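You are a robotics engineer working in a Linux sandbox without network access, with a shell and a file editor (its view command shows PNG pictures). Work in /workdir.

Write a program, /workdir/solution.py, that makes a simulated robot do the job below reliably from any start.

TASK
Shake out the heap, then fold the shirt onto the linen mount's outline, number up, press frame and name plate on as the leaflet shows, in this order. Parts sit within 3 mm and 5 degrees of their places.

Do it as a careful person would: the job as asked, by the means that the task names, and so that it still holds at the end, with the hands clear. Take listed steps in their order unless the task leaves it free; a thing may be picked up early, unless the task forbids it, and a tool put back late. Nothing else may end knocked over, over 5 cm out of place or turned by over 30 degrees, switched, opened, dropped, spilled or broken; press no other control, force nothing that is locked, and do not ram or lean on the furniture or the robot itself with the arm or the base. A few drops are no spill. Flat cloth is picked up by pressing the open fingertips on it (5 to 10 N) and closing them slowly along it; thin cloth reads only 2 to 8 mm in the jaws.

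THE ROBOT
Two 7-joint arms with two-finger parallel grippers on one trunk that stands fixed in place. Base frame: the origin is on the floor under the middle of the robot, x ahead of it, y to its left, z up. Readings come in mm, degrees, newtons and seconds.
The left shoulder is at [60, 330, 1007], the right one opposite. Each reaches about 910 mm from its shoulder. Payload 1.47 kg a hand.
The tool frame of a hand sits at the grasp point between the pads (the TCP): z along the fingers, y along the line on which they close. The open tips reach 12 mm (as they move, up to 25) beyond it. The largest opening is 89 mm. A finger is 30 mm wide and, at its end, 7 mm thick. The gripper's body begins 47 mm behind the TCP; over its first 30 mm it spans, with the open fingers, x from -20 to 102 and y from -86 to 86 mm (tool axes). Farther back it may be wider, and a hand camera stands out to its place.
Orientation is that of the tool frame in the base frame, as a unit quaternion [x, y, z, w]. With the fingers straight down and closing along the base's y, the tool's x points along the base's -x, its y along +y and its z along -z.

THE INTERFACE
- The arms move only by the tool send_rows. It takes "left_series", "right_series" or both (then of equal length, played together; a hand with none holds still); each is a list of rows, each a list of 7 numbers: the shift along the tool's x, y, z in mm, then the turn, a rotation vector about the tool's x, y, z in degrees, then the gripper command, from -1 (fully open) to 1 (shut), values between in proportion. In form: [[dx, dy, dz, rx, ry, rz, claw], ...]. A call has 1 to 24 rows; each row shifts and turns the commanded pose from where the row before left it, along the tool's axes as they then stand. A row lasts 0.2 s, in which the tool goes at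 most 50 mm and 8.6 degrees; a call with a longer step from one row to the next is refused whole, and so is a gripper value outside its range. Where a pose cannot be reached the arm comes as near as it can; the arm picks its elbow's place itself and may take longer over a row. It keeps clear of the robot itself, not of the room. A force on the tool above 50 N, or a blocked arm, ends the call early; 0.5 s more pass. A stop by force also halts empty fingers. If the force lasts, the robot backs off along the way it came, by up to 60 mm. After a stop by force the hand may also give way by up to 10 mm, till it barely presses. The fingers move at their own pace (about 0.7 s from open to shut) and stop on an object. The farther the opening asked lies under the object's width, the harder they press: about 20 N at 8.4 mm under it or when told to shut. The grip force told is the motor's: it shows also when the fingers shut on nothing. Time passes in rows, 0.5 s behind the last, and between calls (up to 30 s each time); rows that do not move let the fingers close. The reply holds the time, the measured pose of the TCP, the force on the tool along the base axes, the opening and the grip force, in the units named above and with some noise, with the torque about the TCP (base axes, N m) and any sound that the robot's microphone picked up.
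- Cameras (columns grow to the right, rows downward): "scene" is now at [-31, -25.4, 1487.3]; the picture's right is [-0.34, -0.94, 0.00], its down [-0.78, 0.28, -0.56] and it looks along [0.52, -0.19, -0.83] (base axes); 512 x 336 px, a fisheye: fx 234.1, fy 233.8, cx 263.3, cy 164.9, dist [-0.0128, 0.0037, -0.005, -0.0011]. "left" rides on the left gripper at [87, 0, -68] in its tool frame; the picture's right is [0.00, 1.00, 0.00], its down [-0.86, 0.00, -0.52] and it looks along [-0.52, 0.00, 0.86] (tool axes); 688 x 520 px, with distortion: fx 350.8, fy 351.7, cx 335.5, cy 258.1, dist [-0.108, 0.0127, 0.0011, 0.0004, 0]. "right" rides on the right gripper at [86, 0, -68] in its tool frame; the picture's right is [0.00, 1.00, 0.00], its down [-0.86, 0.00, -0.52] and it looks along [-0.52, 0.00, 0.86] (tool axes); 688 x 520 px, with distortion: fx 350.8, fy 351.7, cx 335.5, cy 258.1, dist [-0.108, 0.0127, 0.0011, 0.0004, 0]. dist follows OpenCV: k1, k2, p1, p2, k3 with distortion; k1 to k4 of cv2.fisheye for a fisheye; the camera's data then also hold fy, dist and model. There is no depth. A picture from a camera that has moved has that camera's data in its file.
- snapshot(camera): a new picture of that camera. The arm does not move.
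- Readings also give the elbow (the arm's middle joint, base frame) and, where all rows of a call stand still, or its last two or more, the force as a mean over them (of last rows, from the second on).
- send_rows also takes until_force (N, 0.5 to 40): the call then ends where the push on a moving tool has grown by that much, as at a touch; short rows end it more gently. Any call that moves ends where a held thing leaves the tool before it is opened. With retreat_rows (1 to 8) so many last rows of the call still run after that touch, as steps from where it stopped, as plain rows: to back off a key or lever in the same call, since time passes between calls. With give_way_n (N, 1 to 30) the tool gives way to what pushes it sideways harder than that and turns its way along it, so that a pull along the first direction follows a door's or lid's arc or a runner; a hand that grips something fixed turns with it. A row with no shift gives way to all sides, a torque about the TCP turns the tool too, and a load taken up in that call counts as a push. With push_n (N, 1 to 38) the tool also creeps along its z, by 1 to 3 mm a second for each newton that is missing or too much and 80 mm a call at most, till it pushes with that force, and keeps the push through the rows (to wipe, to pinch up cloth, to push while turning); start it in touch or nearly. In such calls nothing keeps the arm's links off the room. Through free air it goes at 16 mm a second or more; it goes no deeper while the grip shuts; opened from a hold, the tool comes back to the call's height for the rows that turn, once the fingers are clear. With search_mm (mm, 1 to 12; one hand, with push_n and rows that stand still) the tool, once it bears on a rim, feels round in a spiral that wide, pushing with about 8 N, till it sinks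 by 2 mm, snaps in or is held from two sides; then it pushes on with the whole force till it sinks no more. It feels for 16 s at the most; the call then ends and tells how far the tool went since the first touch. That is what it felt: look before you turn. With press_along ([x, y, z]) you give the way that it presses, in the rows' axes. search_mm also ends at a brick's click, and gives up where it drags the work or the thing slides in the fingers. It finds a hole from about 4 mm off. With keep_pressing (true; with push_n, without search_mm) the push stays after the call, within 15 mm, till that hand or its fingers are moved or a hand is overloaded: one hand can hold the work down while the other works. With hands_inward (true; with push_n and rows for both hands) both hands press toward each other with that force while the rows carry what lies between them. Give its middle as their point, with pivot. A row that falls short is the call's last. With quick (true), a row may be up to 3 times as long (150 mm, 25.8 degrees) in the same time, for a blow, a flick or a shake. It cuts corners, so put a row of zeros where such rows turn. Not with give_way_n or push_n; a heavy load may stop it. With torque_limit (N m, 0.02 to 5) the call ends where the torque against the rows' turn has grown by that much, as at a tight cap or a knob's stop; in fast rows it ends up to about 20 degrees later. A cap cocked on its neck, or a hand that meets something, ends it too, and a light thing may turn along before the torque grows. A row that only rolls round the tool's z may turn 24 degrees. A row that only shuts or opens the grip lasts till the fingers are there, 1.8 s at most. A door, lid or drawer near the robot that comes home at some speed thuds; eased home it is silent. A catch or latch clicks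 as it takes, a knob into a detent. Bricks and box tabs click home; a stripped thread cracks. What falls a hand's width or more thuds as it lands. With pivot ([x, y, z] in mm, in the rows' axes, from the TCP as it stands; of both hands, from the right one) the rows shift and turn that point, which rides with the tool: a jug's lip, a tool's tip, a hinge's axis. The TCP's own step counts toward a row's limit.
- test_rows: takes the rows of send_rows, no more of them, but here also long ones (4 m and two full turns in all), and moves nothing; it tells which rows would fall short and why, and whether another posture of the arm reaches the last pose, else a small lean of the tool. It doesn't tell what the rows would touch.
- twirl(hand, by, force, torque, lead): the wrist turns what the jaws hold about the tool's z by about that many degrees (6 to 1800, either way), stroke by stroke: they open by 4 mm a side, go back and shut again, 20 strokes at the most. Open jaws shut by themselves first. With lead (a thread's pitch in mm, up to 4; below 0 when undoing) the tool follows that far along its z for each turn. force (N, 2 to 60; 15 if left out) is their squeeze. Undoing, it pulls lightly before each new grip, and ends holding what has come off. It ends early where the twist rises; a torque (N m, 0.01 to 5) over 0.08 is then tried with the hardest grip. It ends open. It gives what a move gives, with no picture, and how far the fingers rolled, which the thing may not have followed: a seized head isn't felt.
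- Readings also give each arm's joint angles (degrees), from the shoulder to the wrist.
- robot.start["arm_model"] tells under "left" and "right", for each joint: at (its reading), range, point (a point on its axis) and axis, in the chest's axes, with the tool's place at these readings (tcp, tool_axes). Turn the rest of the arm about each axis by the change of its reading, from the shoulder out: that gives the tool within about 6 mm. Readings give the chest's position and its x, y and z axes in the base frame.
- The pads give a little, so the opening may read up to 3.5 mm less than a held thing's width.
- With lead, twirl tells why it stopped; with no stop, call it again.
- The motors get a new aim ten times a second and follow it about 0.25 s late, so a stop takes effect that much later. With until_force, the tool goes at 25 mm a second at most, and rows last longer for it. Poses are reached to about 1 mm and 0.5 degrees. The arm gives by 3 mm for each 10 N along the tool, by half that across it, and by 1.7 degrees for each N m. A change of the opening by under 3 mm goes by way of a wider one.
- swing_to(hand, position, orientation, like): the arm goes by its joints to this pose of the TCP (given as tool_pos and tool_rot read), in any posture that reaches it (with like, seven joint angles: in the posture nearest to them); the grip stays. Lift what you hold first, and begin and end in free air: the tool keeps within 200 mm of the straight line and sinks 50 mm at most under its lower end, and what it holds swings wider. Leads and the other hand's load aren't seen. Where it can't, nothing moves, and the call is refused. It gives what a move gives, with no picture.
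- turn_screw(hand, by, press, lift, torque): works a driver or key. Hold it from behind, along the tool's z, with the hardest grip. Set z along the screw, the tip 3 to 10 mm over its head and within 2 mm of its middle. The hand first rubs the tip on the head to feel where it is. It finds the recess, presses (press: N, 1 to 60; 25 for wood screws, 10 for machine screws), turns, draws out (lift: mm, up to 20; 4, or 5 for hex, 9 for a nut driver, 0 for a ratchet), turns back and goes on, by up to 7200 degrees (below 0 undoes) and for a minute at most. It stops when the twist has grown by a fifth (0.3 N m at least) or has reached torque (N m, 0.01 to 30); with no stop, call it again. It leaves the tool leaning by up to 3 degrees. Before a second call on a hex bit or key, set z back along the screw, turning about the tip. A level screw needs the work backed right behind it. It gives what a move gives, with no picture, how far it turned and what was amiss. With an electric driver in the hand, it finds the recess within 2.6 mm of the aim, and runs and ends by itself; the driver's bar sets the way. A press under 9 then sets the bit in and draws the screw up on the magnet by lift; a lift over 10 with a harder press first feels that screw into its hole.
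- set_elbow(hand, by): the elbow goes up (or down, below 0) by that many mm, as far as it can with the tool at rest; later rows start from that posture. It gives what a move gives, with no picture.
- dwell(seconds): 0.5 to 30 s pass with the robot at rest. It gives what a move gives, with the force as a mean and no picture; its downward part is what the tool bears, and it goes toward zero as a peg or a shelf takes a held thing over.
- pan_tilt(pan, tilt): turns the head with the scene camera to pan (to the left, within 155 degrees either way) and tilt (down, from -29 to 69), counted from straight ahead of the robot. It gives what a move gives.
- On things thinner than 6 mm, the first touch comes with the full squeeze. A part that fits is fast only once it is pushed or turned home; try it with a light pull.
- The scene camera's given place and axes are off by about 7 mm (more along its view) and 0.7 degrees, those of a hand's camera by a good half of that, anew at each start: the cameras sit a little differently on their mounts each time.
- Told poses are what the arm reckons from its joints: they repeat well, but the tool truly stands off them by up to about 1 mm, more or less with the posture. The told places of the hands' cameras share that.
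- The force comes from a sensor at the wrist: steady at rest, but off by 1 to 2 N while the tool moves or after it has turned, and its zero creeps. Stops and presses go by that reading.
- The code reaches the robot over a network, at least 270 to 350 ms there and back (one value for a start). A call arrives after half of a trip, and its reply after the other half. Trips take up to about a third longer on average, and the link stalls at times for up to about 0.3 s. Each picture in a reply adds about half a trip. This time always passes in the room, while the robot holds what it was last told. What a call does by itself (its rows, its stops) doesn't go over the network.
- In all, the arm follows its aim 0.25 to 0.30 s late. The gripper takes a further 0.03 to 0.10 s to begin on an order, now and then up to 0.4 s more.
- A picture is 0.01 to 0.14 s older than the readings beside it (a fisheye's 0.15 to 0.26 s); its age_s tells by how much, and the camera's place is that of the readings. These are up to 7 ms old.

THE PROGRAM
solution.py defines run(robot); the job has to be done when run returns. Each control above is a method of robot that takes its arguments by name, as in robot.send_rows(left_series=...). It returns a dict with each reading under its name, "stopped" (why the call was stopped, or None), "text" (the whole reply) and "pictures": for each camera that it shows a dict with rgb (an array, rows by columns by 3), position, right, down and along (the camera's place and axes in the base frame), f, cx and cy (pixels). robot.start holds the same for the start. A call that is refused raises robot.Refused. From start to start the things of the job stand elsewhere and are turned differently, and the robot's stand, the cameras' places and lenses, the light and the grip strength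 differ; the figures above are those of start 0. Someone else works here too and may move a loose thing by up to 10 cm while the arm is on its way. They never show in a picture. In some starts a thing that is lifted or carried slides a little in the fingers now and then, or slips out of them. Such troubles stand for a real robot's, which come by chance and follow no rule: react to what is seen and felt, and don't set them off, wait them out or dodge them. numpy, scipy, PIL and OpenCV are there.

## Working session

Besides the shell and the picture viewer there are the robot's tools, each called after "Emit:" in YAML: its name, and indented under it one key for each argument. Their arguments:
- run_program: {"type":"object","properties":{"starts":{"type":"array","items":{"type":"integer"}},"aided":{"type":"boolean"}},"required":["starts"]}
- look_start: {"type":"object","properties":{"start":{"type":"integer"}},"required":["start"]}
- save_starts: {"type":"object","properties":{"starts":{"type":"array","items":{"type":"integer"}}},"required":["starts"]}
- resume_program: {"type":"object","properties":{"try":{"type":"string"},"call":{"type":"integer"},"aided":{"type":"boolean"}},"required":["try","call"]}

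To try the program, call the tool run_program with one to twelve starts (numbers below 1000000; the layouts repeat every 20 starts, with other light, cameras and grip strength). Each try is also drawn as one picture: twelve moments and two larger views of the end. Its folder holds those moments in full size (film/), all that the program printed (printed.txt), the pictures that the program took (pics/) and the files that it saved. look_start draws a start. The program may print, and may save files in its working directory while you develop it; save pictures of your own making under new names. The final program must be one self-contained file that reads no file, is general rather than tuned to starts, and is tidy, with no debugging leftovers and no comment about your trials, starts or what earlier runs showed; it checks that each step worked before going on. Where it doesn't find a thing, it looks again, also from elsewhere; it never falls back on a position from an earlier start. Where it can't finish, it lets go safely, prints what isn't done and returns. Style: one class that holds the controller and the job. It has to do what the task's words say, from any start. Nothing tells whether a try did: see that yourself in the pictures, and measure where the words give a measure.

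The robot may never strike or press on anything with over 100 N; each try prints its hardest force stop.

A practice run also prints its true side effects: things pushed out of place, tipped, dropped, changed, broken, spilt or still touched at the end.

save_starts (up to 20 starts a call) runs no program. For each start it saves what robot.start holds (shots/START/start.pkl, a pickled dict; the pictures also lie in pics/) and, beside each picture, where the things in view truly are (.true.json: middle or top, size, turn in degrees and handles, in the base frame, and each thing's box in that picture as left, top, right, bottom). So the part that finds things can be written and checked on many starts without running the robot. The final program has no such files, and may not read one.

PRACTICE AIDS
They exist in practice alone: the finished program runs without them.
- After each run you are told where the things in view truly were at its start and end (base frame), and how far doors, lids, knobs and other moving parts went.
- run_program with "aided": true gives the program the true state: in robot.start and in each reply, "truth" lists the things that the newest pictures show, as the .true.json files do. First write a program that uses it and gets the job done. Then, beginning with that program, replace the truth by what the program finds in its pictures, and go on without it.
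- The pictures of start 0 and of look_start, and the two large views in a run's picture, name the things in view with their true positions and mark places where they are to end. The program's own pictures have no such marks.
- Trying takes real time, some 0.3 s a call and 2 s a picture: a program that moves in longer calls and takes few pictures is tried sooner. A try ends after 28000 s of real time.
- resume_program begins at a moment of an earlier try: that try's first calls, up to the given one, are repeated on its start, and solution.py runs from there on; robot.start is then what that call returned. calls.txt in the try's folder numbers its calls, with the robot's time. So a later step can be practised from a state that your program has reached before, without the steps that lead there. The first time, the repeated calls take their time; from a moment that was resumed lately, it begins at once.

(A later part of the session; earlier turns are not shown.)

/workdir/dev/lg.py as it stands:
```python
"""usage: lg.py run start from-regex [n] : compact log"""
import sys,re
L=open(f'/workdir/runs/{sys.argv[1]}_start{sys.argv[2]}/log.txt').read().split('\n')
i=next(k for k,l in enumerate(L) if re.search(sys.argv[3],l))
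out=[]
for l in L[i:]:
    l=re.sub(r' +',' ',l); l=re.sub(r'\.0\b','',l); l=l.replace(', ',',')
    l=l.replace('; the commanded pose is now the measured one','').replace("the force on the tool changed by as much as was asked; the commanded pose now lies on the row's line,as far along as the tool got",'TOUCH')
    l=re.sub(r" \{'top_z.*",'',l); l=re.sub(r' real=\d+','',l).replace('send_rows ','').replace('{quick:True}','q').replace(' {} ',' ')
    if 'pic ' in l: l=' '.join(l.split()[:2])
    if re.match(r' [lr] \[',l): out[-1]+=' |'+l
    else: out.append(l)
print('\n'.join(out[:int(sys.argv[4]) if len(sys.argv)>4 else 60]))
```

View /tmp/a.png

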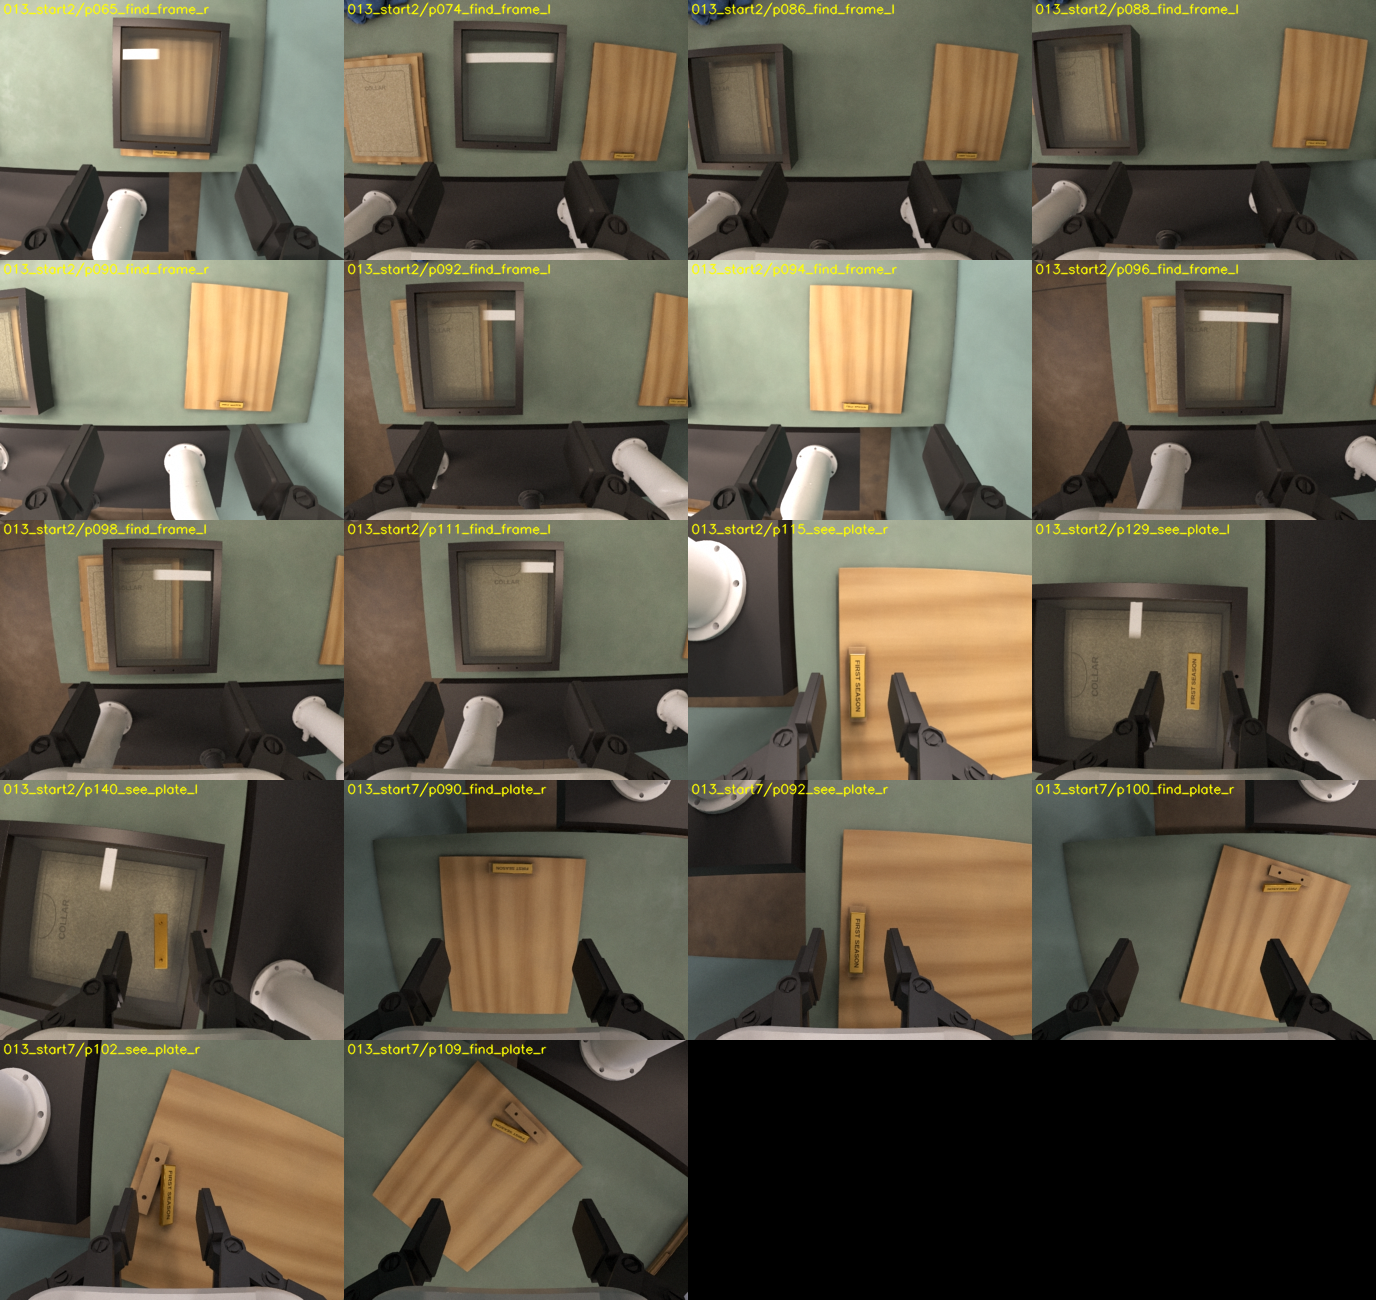

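```bash
cd /workdir; python3 dev/lg.py 013 2 "#107 " 14 | grep -v "true name" | cut -c1-250; python3 dev/lg.py 013 2 "> fit_plate" 62 | grep -v "true linen\|true glazed" | cut -c1-200 | sed 's/ el\[[^]]*\]//g'; echo; python3 dev/lg.py 013 7 "> fit_plate" 50 | grep -v "true linen\|true glazed" | cut -c1-200| sed 's/ el\[[^]]*\]//g'
```

```text
 #107 11 {until_force:6} t=309.6 | l [319,366,847] h0 l0 r0 e[-0.5,0.8,3.3] F[-1.7,2.7,-1.4] g17.9/21 q[-6,-32,-3,167,-2,44,-6] el[-50,322,1283] | r [441,133,848] h0 l0 r0 e[0.5,0,4.1] F[-0.2,-3.8,-0.6] g17.9/21 q[41,32,12,93,-8,55,55] el[204,-191,12
 TEXT stopped in row 11 (left hand): TOUCH
 #108 5 {push_n:12} t=311.4 | l [320,366,847] h0 l-0 r0 e[0.7,-0.1,0] F[-6.6,4.7,11.7] g17.9/21 q[-6,-31,-2,167,-2,45,-6] el[-47,322,1285] | r [442,133,848] h0 l-0 r0 e[0.3,-0.1,-0.6] F[-3,-9.8,12.1] g17.9/21 q[41,32,12,93,-8,55,55] el[205,-190,1227]
 #109 5 {push_n:22} t=313.3 | l [320,366,845] h0 l0 r-0 e[-0.4,0.1,-2.1] F[-12.9,5.7,21.9] g17.9/21 q[-6,-31,-3,167,-2,44,-6] el[-45,322,1286] | r [441,133,845] h0 l-0 r0 e[-0.4,-0.1,-2.1] F[-5.9,-13.6,21.5] g17.9/21 q[41,33,12,93,-8,55,55] el[205,-1
 TEXT heard: snap
 > open_up((left,right)) 
 > find_frame() 
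 > locate((frame,(291,251),<lambda>,16,0.1),92,([380.4,249.2,0.3],(400,249.2),(400,74.2),(400,-100.8),(400,-275.8),(400,-450.8),(400,-625.8))) 
 #110 15 q t=317.9 | l [318,249,1131] h0 l-18 r0 e[-0.8,-0.5,-9.1] F[0.1,0,0] g88.9/0 q[1,-55,11,136,7,81,8] el[-152,322,1216] | r [400,-446,1103] h-90 l0 r0 e[-0.5,0.8,-16.6] F[0.1,-0.3,-0.9] g88.9/0 q[5,-24,-18,116,-7,87,79] el[-12,-353,1295]
pic p111_find_frame_l
 true glazed box frame [380,250,796] 0 0 [760,832]
 true box frame board [392,-457,748] -2 0 [740,757]
 true linen mount [380,250,759] 0 0 [752,767]
 > fit_plate() 
 > find_plate() 
 #112 8 q t=322.2 | l [400,354,1120] h90 l0 r0 e[-0.1,0.4,0.4] F[-0.1,0.1,-0.2] g88.9/0 q[-33,-28,21,116,10,90,76] | r [308,-433,959] h-163 l-18 r0 e[-0,0.8,-0.3] F[1.1,-0.6,-2] g88.9/
pic p113_find_plate_r
 true name plate [250,-451,757] -2 0 [751,763]
 true box frame board [392,-457,748] -2 0 [740,757]
 < find_plate = 751
 > pick_plate(right,751) 
 #114 21 q t=329 | l [401,354,1120] h90 l0 r0 e[0.7,0.1,0.4] F[-0.1,-0.1,-0.1] g88.9/0 q[-33,-28,21,116,10,90,76] | r [248,-452,840] h87 l-30 r0 e[0.6,-0.4,0.2] F[0.3,-1.2,-1.3] g43.9/
 > see_plate(right,763,25) 
pic p115_see_plate_r
 true name plate [250,-451,757] -2 0 [751,763]
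 true box frame board [392,-457,748] -2 0 [740,757]
 < see_plate = [248.3,-453.1,-2.5]
 #116 4 t=331.9 | r [248,-453,800] h87 l-30 r0 e[-0.2,-0.1,-0.2] F[0,-0.7,-1.2] g35.1/0 q[27,-94,-89,154,-61,92,-84]
 #117 13 {until_force:2.5} t=334.6 | r [248,-453,780] h87 l-30 r0 e[-0.4,-0.2,17.8] F[0.2,0.2,0.9] g35.1/0 q[26,-95,-93,155,-65,90,-86]
 TEXT stopped in row 9 (right hand): TOUCH
 #118 7 t=337.2 | r [248,-454,783] h88 l-30 r1 e[0.5,-0.2,-0.3] F[-0.3,0.1,0] g17.9/22 q[26,-95,-93,155,-64,90,-86]
 #119 24 t=343.1 | r [292,106,881] h90 l-30 r0 e[-1.6,0.5,0.6] F[0,-0.2,-1] g16.1/22 q[151,-91,-81,136,-93,68,18]
 #120 5 t=344.9 | r [292,234,880] h90 l-30 r0 e[-1.4,-14.4,-0.5] F[0.1,-0.1,-0.8] g16.1/21 q[175,-79,-89,112,-89,58,20]
 TEXT right hand out of reach,approached as far as the arm can: row 5 (row 5: joint 1 at its end (1 is at the shoulder); short by 14 mm and 0 degrees)
 > seat_plate(right,[243.6,248.2,0.4]) 
 #121 6 t=345.9 | r [292,234,881] h90 l-30 r0 e[48.5,-14.3,2] F[0,0.2,-0.8] g16.1/22 q[175,-79,-89,112,-89,58,20]
 TEXT right hand out of reach,approached as far as the arm can: row 1 (row 1: joint 1 at its end (1 is at the shoulder); short by 18 mm and 1 degrees)
 ! seat_plate: a place was out of reach
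 ! fit_plate: a place was out of reach
 > set_down() 
 #122 22 {until_force:5} t=348.2 | r [293,233,858] h90 l-30 r-1 e[0.5,-0.7,106.8] F[0.1,-0.1,-0.4] g16.1/22 q[175,-85,-89,113,-94,61,20]
 TEXT stopped in row 6 (right hand): TOUCH
 > open_up((left,right)) 
 #123 7 t=351.6 | l [401,354,1120] h90 l0 r-0 e[0,0,0] F[-0.1,-0.1,-0.1] g44.7/0 q[-33,-28,21,116,10,90,76] | r [292,233,970] h90 l-30 r-1 e[-1.1,0.2,0.1] F[0.4,-0.1,-0.1] g44.7/0 q[17
 > park() 
 #124 11 q t=355.4 | l [399,355,1121] h90 l0 r0 e[-0.6,1.4,0.6] F[0.1,0,-0.3] g88.9/0 q[-33,-28,20,116,10,90,76] | r [400,-444,1120] h-90 l0 r0 e[-0.3,1.9,0.5] F[0,0,0.5] g88.4/0 q[82,
 > swing(right) 
 #125 swing_to 0 {hand:right,position:(400,-446.4,1120)} t=358.9
 > fit_plate() 
 > find_plate() 
 #126 5 q t=361.5 | l [260,189,1041] h106 l-18 r0 e[-0.8,-0.2,0.9] F[-0.1,0,-0.2] g88.9/0 q[-24,-56,44,133,19,100,111] | r [400,-446,1120] h-90 l0 r0 e[-0.3,-0,0.3] F[0.2,0.3,0.5] g8
pic p127_find_plate_l
 true name plate [293,235,826] 0 0 [821,832]
 true box frame board [395,-404,748] -14 0 [740,757]
 < find_plate = 832
 > pick_plate(left,832) 
 #128 17 q t=367.7 | l [292,236,920] h-87 l-30 r0 e[-0.3,0.5,-0.4] F[0.1,-0.1,-0.1] g43.7/0 q[45,-68,-50,168,-20,60,-62] | r [400,-447,1120] h-90 l0 r0 e[0.1,-0.8,-0.2] F[0.1,0.4,0.6]
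 > see_plate(left,844,25) 
pic p129_see_plate_l
 true name plate [293,235,826] 0 0 [821,832]
 true box frame board [395,-404,748] -14 0 [740,757]
 < see_plate = [292.2,235.4,0.7]
 #130 4 t=370.9 | l [292,236,881] h-89 l-30 r0 e[0.1,0.8,0.3] F[0,-0.1,-0.1] g35.9/0 q[45,-63,-57,171,-24,52,-66]
 #131 13 {until_force:2.5} t=374.3 | l [293,236,849] h-89 l-30 r0 e[0.7,0.3,6.1] F[0.3,-0.1,0.7] g36.4/0 q[46,-57,-64,173,-27,45,-70]
 TEXT stopped in row 13 (left hand): TOUCH
 #132 7 t=377.2 | l [292,236,852] h-89 l-30 r0 e[-0.4,0.1,0.2] F[0.1,0,0] g16.1/22 q[46,-58,-63,173,-27,46,-70]
 #133 5 t=379.1 | l [294,248,880] h-90 l-30 r0 e[0.2,-0.3,-0.2] F[0.2,0.2,-0.4] g16.1/22 q[44,-63,-58,170,-24,54,-70]

 > fit_plate() 
 > find_plate() 
 #89 8 q t=278.8 | l [401,303,1119] h90 l0 r0 e[0.9,-0.1,-0.6] F[0.2,0.1,0.1] g88.9/0 q[-21,-27,19,116,8,90,85] | r [303,-554,959] h-181 l-18 r0 e[-0.2,0.1,-0.7] F[1,-0.1,-1.4] g88.9/
pic p090_find_plate_r
 true name plate [242,-554,757] -2 0 [751,763]
 true box frame board [385,-559,748] -2 0 [740,757]
 < find_plate = 751
 > pick_plate(right,751) 
 #91 23 q t=286.1 | l [400,303,1120] h90 l0 r0 e[-0.3,0.1,0.2] F[0.2,0.5,0.3] g88.9/0 q[-21,-28,18,116,9,90,86] | r [241,-554,840] h90 l-30 r0 e[0.4,1,-0.1] F[0.4,-0.3,0.4] g43.9/0 q[
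 > see_plate(right,763,25) 
pic p092_see_plate_r
 true name plate [242,-554,757] -2 0 [751,763]
 true box frame board [385,-559,748] -2 0 [740,757]
 < see_plate = [239.7,-553.4,-1.8]
 #93 4 t=289.4 | r [240,-553,800] h88 l-30 r0 e[0.5,0.7,0] F[0.2,-0.3,0] g35.1/0 q[32,-91,-88,138,-59,96,-96]
 #94 13 {until_force:2.5} t=292 | r [240,-554,780] h88 l-30 r0 e[-0,-0.9,18.1] F[0,0,0.2] g35.1/0 q[32,-92,-91,138,-62,95,-97]
 TEXT stopped in row 9 (right hand): TOUCH
 #95 7 t=294.7 | r [241,-554,783] h88 l-30 r0 e[0.9,0,-0.3] F[3.3,-0.4,-0.3] g17.9/28 q[31,-92,-90,138,-62,95,-97]
 #96 24 t=297.6 | r [260,-371,801] h90 l-30 r0 e[-33.6,-375.6,-79.8] F[0,1.8,0.5] g0/22 q[31,-93,-91,164,-62,85,-75]
 TEXT stopped in row 11 (right hand): the held thing left the tool
 ! fit_plate: stopped in row 11 (right hand): the held thing left the tool
 > set_down() 
 > open_up((left,right)) 
 #97 8 t=300.9 | l [400,303,1120] h90 l0 r0 e[-0.3,-0.2,-0.4] F[0.3,0.5,0] g45.2/0 q[-21,-28,18,116,9,90,86] | r [260,-374,970] h89 l-30 r-0 e[0.6,-3,0.5] F[-0.1,0.2,0.6] g44.7/0 q[42
 > park() 
 #98 11 q t=304 | l [400,303,1120] h90 l0 r0 e[0,-0.2,-0.2] F[0.5,0.6,0] g88.9/0 q[-21,-27,19,116,8,90,86] | r [400,-501,1120] h-90 l0 r0 e[0.2,-3.8,-0.1] F[0.4,0.7,-0.1] g88.9/0 q[4,
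 > fit_plate() 
 > find_plate() 
 #99 8 q t=306.5 | l [400,303,1120] h90 l0 r0 e[0.1,-0.3,-0.2] F[0.4,0.4,0.2] g88.9/0 q[-21,-27,19,116,8,90,86] | r [301,-558,960] h-181 l-18 r0 e[-0.5,-3.4,0.2] F[0.9,0.6,-1.2] g88.9
pic p100_find_plate_r
 true name plate [272,-416,756] 0 38 [747,766]
 true box frame board [392,-439,748] -16 0 [740,757]
 < find_plate = 751
 > pick_plate(right,751) 
 #101 23 q t=313.8 | l [400,303,1119] h90 l0 r0 e[-0.5,0.3,-0.6] F[0.4,0.7,-0.1] g88.9/0 q[-21,-28,18,116,8,90,86] | r [274,-423,840] h93 l-30 r0 e[0.7,0.6,-0.2] F[0.2,-0.4,0.2] g43.9
 > see_plate(right,763,25) 
pic p102_see_plate_r
 true name plate [272,-416,756] 0 38 [747,766]
 true box frame board [392,-439,748] -16 0 [740,757]
 < see_plate = [271.5,-415.6,0.8]
 #103 4 t=316.4 | r [271,-416,800] h91 l-30 r0 e[-0.3,-0.5,0.2] F[0.1,0.4,-0.4] g35.9/0 q[34,-94,-90,156,-62,88,-80]
 #104 13 {until_force:2.5} t=318.6 | r [272,-416,786] h91 l-30 r0 e[0.5,-0.3,24] F[0.1,-0.1,1.1] g35.9/0 q[34,-94,-93,156,-65,88,-80]
```

```bash
cd /workdir; ls; ls src dev runs | head -150; wc -l src/*; cat src/a_geometry.py
```

```text
__pycache__
dev
old
pics
runs
shots
solution.py
src
start0
dev:
base.py
build.sh
cam.py
e1.py
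e2.py
e3.py
e4.py
e5.py
e6.py
e7.py
grid.py
hooks.py
kin.py
lg.py
mock.py
sheet.py
sub.py
t1.py
t2.py
t3.py
tv.py

runs:
002_start0
003_start0
003_start2
004_start0
004_start1
004_start10
004_start2
004_start4
004_start9
005_start0
005_start1
005_start13
005_start16
005_start2
005_start5
005_start6
005_start9
006_start1
006_start16
006_start7
007_start11
007_start16
007_start36
007_start5
007_start7
007_start9
008_start11
008_start16
008_start36
008_start5
008_start7
008_start9
009_start16
010_start9
011_start16
012_start0
012_start1
012_start11
012_start13
012_start16
012_start19
012_start2
012_start5
012_start6
012_start7
012_start8
012_start9
013_start0
013_start1
013_start11
013_start13
013_start16
013_start19
013_start2
013_start36
013_start5
013_start6
013_start7
013_start9

src:
a_geometry.py
b_cloth.py
c_control.py
d_shirt.py
e_frame.py
  253 src/a_geometry.py
  107 src/b_cloth.py
  206 src/c_control.py
  386 src/d_shirt.py
  214 src/e_frame.py
 1166 total
"""Shakes out a shirt, folds it onto a linen mount, then presses on the frame and its name plate.

Lengths are in mm and angles in degrees, in the robot's base frame.
"""
from collections import namedtuple
from contextlib import suppress

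import cv2
import numpy as np
from scipy import ndimage
from scipy.optimize import least_squares
from scipy.spatial.transform import Rotation

HANDS = ("left", "right")
SIDE = {"left": 1, "right": -1}
OTHER = {"left": "right", "right": "left"}
X, Y, Z = np.eye(3)

# The robot
SHOULDER = {hand: np.array([60.0, 330.0 * SIDE[hand], 1007.0]) for hand in HANDS}
POSTURE = [10, -20, 0, 110, 0, 90, 95]      # joint angles with the elbow up
WRIST = 250.0                               # from the TCP back to the wrist
EASY_REACH = (255.0, 690.0)                 # shoulder to wrist, neither cramped nor stretched
TIP = 24.5                                  # the fingertips beyond the TCP, up to half open
FINGER = 30.0                               # its width
CAMERA = np.array([87.0, 0.0, -68.0])
BODY = np.array([[x, y * s, -47.0] for x, y in ((102, 25), (20, 70), (-20, 70)) for s in (1, -1)])

# The things: sizes as (along x, along y), heights above the table
TABLE = 740.0
DESK = ((170.0, -900.0), (766.0, 640.0))    # the part of the table in front of the leaflet
PAD = (312.0, 272.0)
PAD_TOP = 18.0
LINEN_TOP = 27.0
BOARD_TOP = 11.0                            # what the frame and the plate lie on at first
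SEAT_TOP = 20.0                             # what the frame stands on once it is home
FRAME_HEIGHT = 72.0
GLASS = 11.0                                # its depth under the rim
RAIL = 18.0
PLATE_HEIGHT = 12.0                         # with its pins
HEM = 305.0
LENGTH = 435.0
SLEEVE = 240.0                              # from the shirt's middle to a sleeve's tip
FOLDED = (220.0, 180.0)

Pose = namedtuple("Pose", "place heading lean roll gap")
Cloth = namedtuple("Cloth", "edge points print")
Shape = namedtuple("Shape", "name size colour band contrast")


class Mishap(Exception):
    """A step went wrong and has to be begun again."""


# ---- Geometry

def turn(degrees):
    """The rotation about the vertical."""
    return Rotation.from_euler("z", degrees, degrees=True).as_matrix()


def fingers_down(heading, lean=0.0, roll=0.0):
    """Tool axes with the camera's side toward heading; lean moves the wrist to that side, roll to the left of it."""
    return Rotation.from_euler("ZYX", np.stack([heading, lean, -roll], -1), degrees=True).as_matrix() * [1, -1, -1]


def axes_of(pose):
    return fingers_down(pose.heading, pose.lean, pose.roll)


def between(first, second, part):
    return Pose(*(a + (b - a) * part for a, b in zip(first, second)))


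def moved(pose, by, **changes):
    return pose._replace(place=pose.place + by, **changes)


def at(xy, z):
    """Points of the table's plane, raised to z."""
    xy = np.asarray(xy, float)[..., :2]
    return np.concatenate([xy, np.broadcast_to(z, xy.shape[:-1])[..., None]], -1)


def unit(v):
    return np.asarray(v, float) / max(np.linalg.norm(v), 1e-9)


def heading_of(v):
    return np.degrees(np.arctan2(v[..., 1], v[..., 0]))


def toward(heading):
    return np.array([np.cos(np.radians(heading)), np.sin(np.radians(heading))])


def wrapped(degrees, period=360.0):
    return (degrees + period / 2) % period - period / 2


def placed(pose, points):
    """Points of a thing's own plane on the table, for its pose (x, y, yaw)."""
    return np.asarray(points, float) @ turn(pose[2])[:2, :2].T + pose[:2]


def local(pose, points):
    """The inverse of placed."""
    return (np.asarray(points, float) - pose[:2]) @ turn(pose[2])[:2, :2]


def beyond(pose, size, points):
    """How far points lie outside a rectangle; below 0 within it."""
    return (np.abs(local(pose, points)) - np.array(size) / 2).max(-1)


def grid(low, high, step):
    """Points of a box as an array [along x, along y, ..., coordinate]."""
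    return np.stack(np.meshgrid(*(np.arange(a, b, step) for a, b in zip(low, high)), indexing="ij"), -1)


# ---- Pictures

def corrected(view, offset):
    """A picture whose camera is shifted and turned, in its own axes, by offset."""
    axes = view["told_axes"]
    return dict(view, place=view["told_place"] + offset[:3] @ axes,
                axes=Rotation.from_rotvec(offset[3:], degrees=True).as_matrix() @ axes)


def project(view, points):
    """The pixels of points in space."""
    c = (np.asarray(points, float) - view["place"]) @ view["axes"].T
    x, y = np.moveaxis(c[..., :2] / np.maximum(c[..., 2:], 1.0), -1, 0)
    r2, d = x * x + y * y, view["dist"]
    if view["model"] == "fisheye":
        r = np.sqrt(r2) + 1e-9
        t = np.arctan(r)
        k = t * np.polyval([d[3], d[2], d[1], d[0], 1], t * t) / r
        u, v = x * k, y * k
    else:
        k = np.where(r2 < 4, np.polyval([d[4], d[1], d[0], 1], r2), 10.0)
        u = x * k + 2 * d[2] * x * y + d[3] * (r2 + 2 * x * x)
        v = y * k + 2 * d[3] * x * y + d[2] * (r2 + 2 * y * y)
    return np.stack([u * view["f"] + view["cx"], v * view["fy"] + view["cy"]], -1)


def sample(view, points):
    """The colours that a picture shows at points in space; NaN where it does not see them."""
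    pixels = np.clip(project(view, points), -1e4, 1e4).astype(np.float32)
    return cv2.remap(view["rgb"], pixels.reshape(len(points), -1, 2), None, cv2.INTER_LINEAR,
                     borderValue=(np.nan,) * 3).reshape(points.shape)


def redness(rgb):
    return np.log((rgb[..., 0] + 8) / (rgb[..., 1] + 8))


def blueness(rgb):
    return np.log((rgb[..., 2] + 8) / (rgb[..., 1] + 8))


MOUNT = Shape("mount", (253.0, 213.0), lambda rgb: np.where(blueness(rgb) > 0.05, np.nan, -redness(rgb)), 16.0, 0.035)
FRAME = Shape("frame", (291.0, 251.0), lambda rgb: redness(rgb) + blueness(rgb), 16.0, 0.05)
PLATE = Shape("name plate", (16.0, 66.0), lambda rgb: -redness(rgb) - blueness(rgb), 6.0, 0.1)


def find_band(view, shape, z, near, radius):
    """Pose and contrast of the rectangle near that place whose border shows most of the shape's colour."""
    step, half = shape.band / 4, np.array(shape.size) / 2
    reach = np.ceil((np.hypot(*half) + 2 * shape.band) / step) * step
    points = grid(np.subtract(near[:2], radius + reach), np.add(near[:2], radius + reach), step)
    image = shape.colour(sample(view, at(points, z)))
    seen = np.isfinite(image).astype(np.float32)
    image = np.nan_to_num(np.clip(image, -1.2, 1.2)).astype(np.float32)
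    offsets = grid((-reach, -reach), (reach + step / 2,) * 2, step)
    allowed = np.abs(points - near[:2]).max(-1) <= radius

    def mean(region):
        total, share = (cv2.filter2D(layer, -1, region.astype(np.float32) / region.sum()) for layer in (image, seen))
        return np.where(share > 0.3, total / np.maximum(share, 0.3), np.nan)

    best = (None, -np.inf)
    for yaw in range(-30, 31, 3):
        q = local(np.array([0, 0, yaw]), offsets)
        depth, across = (np.abs(q) - half).max(-1), (np.abs(q) - half).argmax(-1)
        sides = [(across == axis) & (q[..., axis] * sign > 0) & (np.abs(depth) < shape.band)
                 for axis in (0, 1) for sign in (-1, 1)]
        steps = np.nan_to_num([mean(side & (depth <= 0)) - mean(side & (depth > 0)) for side in sides])
        score = np.where(allowed, (np.minimum(steps, 6 * shape.contrast).mean(0) + steps.min(0)) / 2, -1)
        where = np.unravel_index(score.argmax(), score.shape)
        if score[where] > best[1]:
            best = (np.array([*points[where], yaw], float), float(score[where]))
    return best


def edge_marks(view, shape, z, pose, reach):
    """Finds a rectangle's sides near their expected places, four marks on each.

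    A mark is a ray in the camera's axes, with the axis and sign of its side.
    """
    marks, across = [], np.arange(-reach - 4, reach + 4.1, 0.25)
    for axis in (0, 1):
        along = np.linspace(-0.4, 0.4, 96) * shape.size[1 - axis]
        for sign in (-1, 1):
            q = np.zeros((len(along), len(across), 2))
            q[..., axis], q[..., 1 - axis] = sign * (shape.size[axis] / 2 + across), along[:, None]
            profiles = shape.colour(sample(view, at(placed(pose, q), z)).reshape(4, 24, -1, 3).mean(1))
            for profile, middle in zip(profiles, q.reshape(4, 24, -1, 2).mean(1)):
                if np.isfinite(profile).all():
                    k = 16 + ndimage.gaussian_filter1d(profile, 4, order=1)[16:-16].argmin()
                    marks.append([*view["axes"] @ (at(placed(pose, middle[k]), z) - view["place"]), axis, sign])
    return np.array(marks).reshape(-1, 5)


def mark_errors(view, marks, shape, z, pose):
    """How far each mark lies outside its side of the rectangle."""
    rays = marks[:, :3] @ view["axes"]
    hits = view["place"][:2] + rays[:, :2] * ((z - view["place"][2]) / rays[:, 2:])
    axis = marks[:, 3].astype(int)
    return local(pose, hits)[np.arange(len(marks)), axis] * marks[:, 4] - np.array(shape.size)[axis] / 2


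def robust_fit(errors, start, spread):
    """The values with the least errors, outliers aside; spread is how far each is expected from its start."""
    values, weights = start, 1.0
    for scale in (3.0, 1.0, 0.6, 0.6):
        values = least_squares(lambda v: np.concatenate([weights * errors(v) / 0.4, (v - start) / spread]), values).x
        weights = 1 / (1 + (errors(values) / scale) ** 2)
    return values


def find_rectangle(view, shape, z, near, radius):
    """The pose of a rectangle with its top at about z, its marks, and that top's seeming height; or None."""
    pose, contrast = find_band(view, shape, z, near, radius)
    if contrast < shape.contrast:
        return None
    values = np.array([*pose, z])
    for reach in (shape.band / 2, shape.band / 4):
        marks = edge_marks(view, shape, values[3], values[:3], reach)
        if len(marks) < 10:
            return None
        values = robust_fit(lambda v: mark_errors(view, marks, shape, v[3], v[:3]), values, np.array([20, 20, 10, 8]))
    agree = np.abs(mark_errors(view, marks, shape, values[3], values[:3])) < 1.5
    return (values[:3], marks, values[3]) if agree.sum() >= 9 else None


def fit_camera(sights, shape, z, pose):
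    """A rectangle's pose and the camera's offset, from pairs of a view and its marks."""
    def errors(v):
        return np.concatenate([mark_errors(corrected(view, v[4:]), marks, shape, z, v[:3]) - v[3] for view, marks in sights])

    values = robust_fit(errors, np.array([*pose, *np.zeros(7)]), np.array([50, 50, 10, 0.5, 3, 3, 4, 0.3, 0.3, 0.3]))
    return values[:3], values[4:], np.mean(np.abs(errors(values)) < 1.0)
```

```bash
cd /workdir; cat src/b_cloth.py src/c_control.py
```

```text
# ---- The outline of cloth

def disc(radius):
    return cv2.getStructuringElement(cv2.MORPH_ELLIPSE, (2 * radius + 1, 2 * radius + 1))


def cloth_masks(colours, cell):
    """The largest blue patch with its print filled in, and that print; cell is a pixel's size."""
    colours = cv2.GaussianBlur(colours, (0, 0), 0.8)
    blue = cv2.morphologyEx((blueness(colours) > 0.12).astype(np.uint8), cv2.MORPH_OPEN, disc(1))
    labels, count = ndimage.label(cv2.morphologyEx(blue, cv2.MORPH_CLOSE, disc(round(9 / cell))))
    if count == 0:
        return labels > 0, labels > 0
    cloth = ndimage.binary_fill_holes(labels == 1 + np.bincount(labels.ravel())[1:].argmax())
    inner = cv2.erode(cloth.astype(np.uint8), disc(round(6 / cell))) > 0
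    red = colours[..., 0]
    return cloth, inner & (red > 1.9 * np.nanmedian(red[cloth])) & (blueness(colours) < 0.15)


def border(mask, points):
    """The edge of a patch as points 2 mm apart, running anticlockwise."""
    cells = max(cv2.findContours(mask.astype(np.uint8), cv2.RETR_EXTERNAL, cv2.CHAIN_APPROX_NONE)[0], key=len)[:, 0]
    line = ndimage.gaussian_filter1d(points[cells[:, 1], cells[:, 0]], 1.0, axis=0, mode="wrap")
    if cv2.contourArea(line.astype(np.float32), oriented=True) < 0:
        line = line[::-1]
    line = np.vstack([line, line[:1]])
    run = np.concatenate([[0], np.cumsum(np.linalg.norm(np.diff(line, axis=0), axis=1))])
    return np.stack([np.interp(np.arange(0, run[-1], 2.0), run, c) for c in line.T], -1)


def bends(edge, arm):
    """How far the edge turns at each point, between chords of that length, and the way into the cloth there."""
    before, after = (np.roll(edge, k * round(arm / 2), 0) - edge for k in (1, -1))
    bend = wrapped(heading_of(after) - heading_of(-before))
    return bend, toward(heading_of(-before) + bend / 2 + 90).T


def corners(edge, arm=36, least=45):
    """Indices of the edge's outward corners."""
    bend = bends(edge, arm)[0]
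    return np.flatnonzero((bend > least) & (bend == ndimage.maximum_filter1d(bend, 25, mode="wrap")))


def tip(edge, distance):
    """Index of the point that is both far out, by the given distances, and sharp."""
    return int((distance + 0.3 * np.minimum(bends(edge, 30)[0], 110)).argmax())


def straightness(edge, start, count):
    """How far a stretch of the edge strays from its chord, and the chord."""
    piece = edge[(start + np.arange(count + 1)) % len(edge)]
    chord = piece[-1] - piece[0]
    return np.abs((piece - piece[0]) @ unit([-chord[1], chord[0]])).max(), chord


def find_hem(edge):
    """Indices of the hem's two corners, the cloth lying left of the way from the first to the second, or None."""
    best, found = np.inf, None
    for first in corners(edge):
        for second in corners(edge):
            stray, chord = straightness(edge, first, (second - first) % len(edge))
            short = HEM - np.linalg.norm(chord)
            if stray > 18 or not -25 < short < 45:
                continue
            sides = [straightness(edge, first - 70, 70), straightness(edge, second, 70)]
            bend = [wrapped(k * (heading_of(side) - heading_of(chord))) for k, (_, side) in zip((-1, 1), sides)]
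            faults = sorted(2 * side_stray + abs(b - 90) for (side_stray, _), b in zip(sides, bend))
            fault = stray + abs(short) / 2 + faults[0] + faults[1] / 4
            if faults[0] < 35 and 60 < min(bend) and max(bend) < 150 and fault < best:
                best, found = fault, (first, second)
    return found


def fit_body(edge, pose, width, length):
    """Refines the pose of a straight-sided end of the cloth; its x runs from the end's middle along the cloth.

    Also tells the width, and how far the end and the sides stray from straight lines.
    """
    def errors(values, end, sides):
        q = local(values[:3], edge)
        return np.concatenate([0.5 * q[end, 0], np.abs(q[sides, 1]) - values[3] / 2])

    values = np.array([*pose, width])
    for slack in (40, 25):
        q = local(values[:3], edge)
        end = (np.abs(q[:, 0]) < slack) & (np.abs(q[:, 1]) < values[3] / 2 - 25)
        sides = (q[:, 0] > 30) & (q[:, 0] < length) & (np.abs(q[:, 1]) > values[3] / 4)
        if end.sum() < 20 or sides.sum() < 40:
            return values[:3], 0.0, np.inf
        values = least_squares(errors, values, args=(end, sides), loss="soft_l1", f_scale=3).x
    return values[:3], values[3], np.percentile(np.abs(errors(values, end, sides)), 90)


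def extent(cloth, pose):
    """How far the cloth runs along a pose's x, and the middle of that end."""
    q = local(pose, cloth.edge)
    length = q[:, 0].max()
    end = q[q[:, 0] > length - 25, 1]
    return length, (end.min() + end.max()) / 2


def side_edge(cloth, pose, side, places):
    """How far the cloth stands out from its axis at these places along it; side 1 is on the robot's left."""
    q = local(pose, cloth.edge) * (1, side * np.sign(toward(pose[2])[0]))
    return np.array([q[np.abs(q[:, 0] - x) < 10, 1].max(initial=0.0) for x in places])


class ShirtFramer:
    """Drives the two arms through the whole job."""

    def __init__(self, robot):
        self.robot = robot
        self.reading = robot.start
        self.aim, self.sent = {}, {}
        self.queue, self.busy = [], set()
        self.offset = {camera: np.zeros(6) for camera in (*HANDS, "scene")}
        self.grip_turn = {}
        self.clicked = False
        self.table = TABLE
        self.lane = 0.0
        self.mount = self.frame = self.plate = None
        self.rim = BOARD_TOP + FRAME_HEIGHT
        self.aim.update(self.resting(HANDS))

    # ---- Moving

    def call(self, control, **arguments):
        try:
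            self.reading = getattr(self.robot, control)(**arguments)
        except self.robot.Refused as refusal:
            raise Mishap(str(refusal)) from refusal
        self.clicked |= "snap" in self.reading["text"]

    def measured(self, hand):
        return np.array(self.reading[hand + "_tool_pos"]), Rotation.from_quat(self.reading[hand + "_tool_rot"]).as_matrix()

    def holds(self, hand, least=1.2):
        return self.aim[hand].gap == 0 and self.reading[hand + "_finger_gap"] > least

    def plan(self, goals, speed=45.0, rows=1):
        """Queues a straight move of the hands in goals; speed is in mm a row."""
        for hand, goal in goals.items():
            now = self.aim[hand]
            swivel = np.linalg.norm(np.subtract(goal[1:4], now[1:4]))
            rows = max(rows, np.linalg.norm(goal.place - now.place) / speed, swivel / max(7.0, speed / 6))
        rows = int(np.ceil(rows - 1e-6))
        for k in range(1, rows + 1):
            self.queue.append(self.aim | {hand: between(self.aim[hand], goal, k / rows) for hand, goal in goals.items()})
        self.aim.update(goals)
        self.busy.update(goals)

    def row(self, hand, pose):
        place, axes = self.sent[hand]
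        self.sent[hand] = pose.place, axes_of(pose)
        twist = Rotation.from_matrix(axes.T @ self.sent[hand][1]).as_rotvec(degrees=True)
        return [float(v) for v in (*(pose.place - place) @ axes, *twist, np.clip(1 - pose.gap / 44.5, -1, 1))]

    def play(self, **options):
        """Runs the queued moves, and tells whether a touch that was asked for ended them."""
        steps, hands = self.queue, sorted(self.busy)
        self.queue, self.busy = [], set()
        for first in range(0, len(steps), 24):
            series = {hand + "_series": [self.row(hand, step[hand]) for step in steps[first:first + 24]] for hand in hands}
            rows = np.array(list(series.values()))
            shift, twist = np.linalg.norm(rows[..., :3], axis=-1), np.linalg.norm(rows[..., 3:6], axis=-1)
            quick = {"quick": True} if shift.max() > 49.9 or twist.max() > 8.55 else {}
            self.call("send_rows", **series, **quick, **options)
            stopped = self.reading["stopped"]
            astray = max(np.linalg.norm(self.measured(hand)[0] - self.sent[hand][0]) for hand in hands)
            at_rest = shift[:, -1].max() < 13 and twist[:, -1].max() < 3
            if stopped or options or at_rest or "short by" in self.reading["text"]:
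                self.sent.update({hand: self.measured(hand) for hand in hands})
            if stopped or options or astray > 25:
                for hand in hands:
                    self.take_up_pose(hand)
            if stopped and "as much as was asked" in stopped:
                return True
            if (stopped and "search_mm" not in options) or (astray > 25 and not options):
                raise Mishap(stopped or "a place was out of reach")
        return False

    def move(self, goals, speed=45.0, rows=1, **options):
        self.plan(goals, speed, rows)
        return self.play(**options)

    def take_up_pose(self, hand):
        """Goes on from where the hand really is."""
        place, axes = self.sent[hand] = self.measured(hand)
        heading, lean, roll = Rotation.from_matrix(axes * [1, -1, -1]).as_euler("ZYX", degrees=True)
        aim = self.aim[hand]
        self.aim[hand] = Pose(place, aim.heading + wrapped(heading - aim.heading), lean, -roll, aim.gap)

    def shifted(self, hands, by=0.0, **changes):
        return {hand: moved(self.aim[hand], by, **changes) for hand in hands}

    def tips(self, hand):
        return self.aim[hand].place + TIP * axes_of(self.aim[hand])[:, 2]

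    def ground(self, xy):
        """The height of what stands on the table at these points."""
        height = PAD_TOP * (beyond(self.mount, PAD, xy) < 0) + (LINEN_TOP - PAD_TOP) * (beyond(self.mount, MOUNT.size, xy) < 0)
        return self.table + np.where(beyond(self.frame, FRAME.size, xy) < 0, self.rim, height)

    def reach(self, hand, tips, heading=None, tilt=(0.0, 0.0), gap=None, level=False):
        """The pose with the fingertips at tips, as near the wished angles as the arm's reach and the frame allow.

        tilt is how far the wrist is to lean toward the base's x and y; level keeps both fingertips equally high.
        """
        heading = 90.0 * SIDE[hand] if heading is None else heading
        most_roll = 0 if level else 45
        swivels, leans, rolls = grid((-75, -55, -most_roll), (76, 56, most_roll + 1), 5.0).reshape(-1, 3).T
        axes = fingers_down(heading + swivels, leans, rolls)
        along = axes[..., 2]
        places = tips - TIP * along
        arm = places - WRIST * along - SHOULDER[hand]
        span = np.linalg.norm(arm, axis=-1)
        body = places[:, None] + np.einsum("nij,kj->nki", axes, BODY)
        clash = np.minimum(10 - beyond(self.frame, FRAME.size, body[..., :2]), self.table + self.rim + 10 - body[..., 2])
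        off_tilt = np.degrees(np.arccos(np.clip(-along @ unit([*np.tan(np.radians(tilt)), 1]), -1, 1)))
        cost = (off_tilt + np.abs(swivels) + np.abs(span - np.clip(span, *EASY_REACH))
                + 3 * np.maximum(np.abs(heading + swivels - heading_of(arm)) - 145, 0) + 20 * np.maximum(clash.max(1), 0))
        best = cost.argmin()
        return Pose(places[best], heading + swivels[best], leans[best], rolls[best], self.aim[hand].gap if gap is None else gap)

    def resting(self, hands):
        """Poses beside the work, out of the cameras' way."""
        return {hand: Pose(np.array([400.0, 400.0 * SIDE[hand] + self.lane / 2, self.table + 380]), 90.0 * SIDE[hand], 0.0, 0.0, 89.0)
                for hand in hands}

    def swing(self, hand):
        """Brings an arm to rest by its joints, with the elbow up."""
        pose = self.resting([hand])[hand]
        self.call("swing_to", hand=hand, position=pose.place.tolist(), like=POSTURE,
                  orientation=Rotation.from_matrix(axes_of(pose)).as_quat().tolist())
        self.aim[hand] = pose
        self.take_up_pose(hand)

    def park(self):
        """Runs what is queued and takes both hands out of the way."""
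        self.plan(self.resting(HANDS), 100)
        with suppress(Mishap):
            self.play()
        for hand, pose in self.resting(HANDS).items():
            if abs(self.reading[hand + "_joint angles"][2]) > 40 or np.linalg.norm(self.aim[hand].place - pose.place) > 25:
                with suppress(Mishap):
                    self.swing(hand)

    def halt(self):
        """Forgets the queued moves."""
        self.queue, self.busy = [], set()
        for hand in HANDS:
            self.take_up_pose(hand)
            self.aim[hand] = self.aim[hand]._replace(gap=0.0 if self.reading[hand + "_finger_force"] > 5 else 45.0)

    # ---- Looking

    def look(self, camera):
        picture = self.robot.snapshot(camera=camera)["pictures"][camera]
        u, _, v = np.linalg.svd(np.array([picture[axis] for axis in ("right", "down", "along")]))
        view = dict(picture, rgb=np.asarray(picture["rgb"], np.float32), told_place=np.array(picture["position"]), told_axes=u @ v)
        return corrected(view, self.offset[camera])

    def look_down(self, hand, xy, height, heading=0.0):
        """A picture from a hand's camera straight above xy, with the other hand at rest."""
        pose = Pose(at(xy, self.table + height) - fingers_down(heading, -18.0) @ CAMERA, heading, -18.0, 0.0, 89.0)
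        self.plan({hand: pose} | self.resting([OTHER[hand]]), 100)
        self.move({hand: pose}, rows=2)
        return self.look(hand)

    def locate(self, shape, top, places, hand=None):
        """Looks down at these places in turn till a shape shows; gives its pose and the height of its top."""
        for xy in places:
            for _ in range(3):
                xy = np.clip(xy[:2], (330, -620), (500, 450))
                view = self.look_down(hand or ("left" if xy[1] > -240 else "right"), xy, top + 400)
                found = find_rectangle(view, shape, self.table + top, xy, 140)
                if found is None:
                    break
                if np.linalg.norm(np.clip(found[0][:2], (330, -620), (500, 450)) - xy) < 35:
                    return found[0], found[2] - self.table
                xy = found[0]
        raise Mishap(f"the {shape.name} is not found")

    def calibrate(self, hand, shape, top, places):
        """Finds a shape, and from turned views of it how the hand's camera sits."""
        self.offset[hand] = np.zeros(6)
        pose, z = self.locate(shape, top, places, hand)[0], self.table + top
        outward, sights = heading_of(pose[:2] - SHOULDER[hand][:2]), []
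        for swivel, height in ((0, 420), (65, 350), (130, 390)):
            view = self.look_down(hand, pose, top + height, outward + swivel * SIDE[hand])
            found = find_rectangle(view, shape, z, pose, 24)
            if found is None:
                raise Mishap(f"the {shape.name} is not clearly seen")
            sights.append((view, found[1]))
        pose, offset, agreement = fit_camera(sights, shape, z, pose)
        if agreement < 0.7:
            raise Mishap(f"the views of the {shape.name} do not agree")
        self.offset[hand] = offset
        return pose

    def survey(self):
        """Finds the mount, the frame and the free lane between them, and calibrates the hands' cameras."""
        for hand in HANDS:
            self.swing(hand)
        self.call("pan_tilt", pan=-8, tilt=52)
        self.mount = self.calibrate("left", MOUNT, LINEN_TOP, [(400, y) for y in (250, 100, 400)])
        self.frame = self.calibrate("right", FRAME, self.rim, [(410, self.mount[1] - away) for away in (690, 560, 820)])
        self.plate = np.array([*placed(self.frame, (-FRAME.size[0] / 2 - 28, 0)), self.frame[2]])
        pad = self.mount[1] - PAD[1] / 2
        wall = placed(self.frame, np.multiply(FRAME.size, [(0.5, 0.5), (-0.5, 0.5)]))[:, 1].max()
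        self.lane = max((pad + wall) / 2, min(wall + 235, pad - 170))
```

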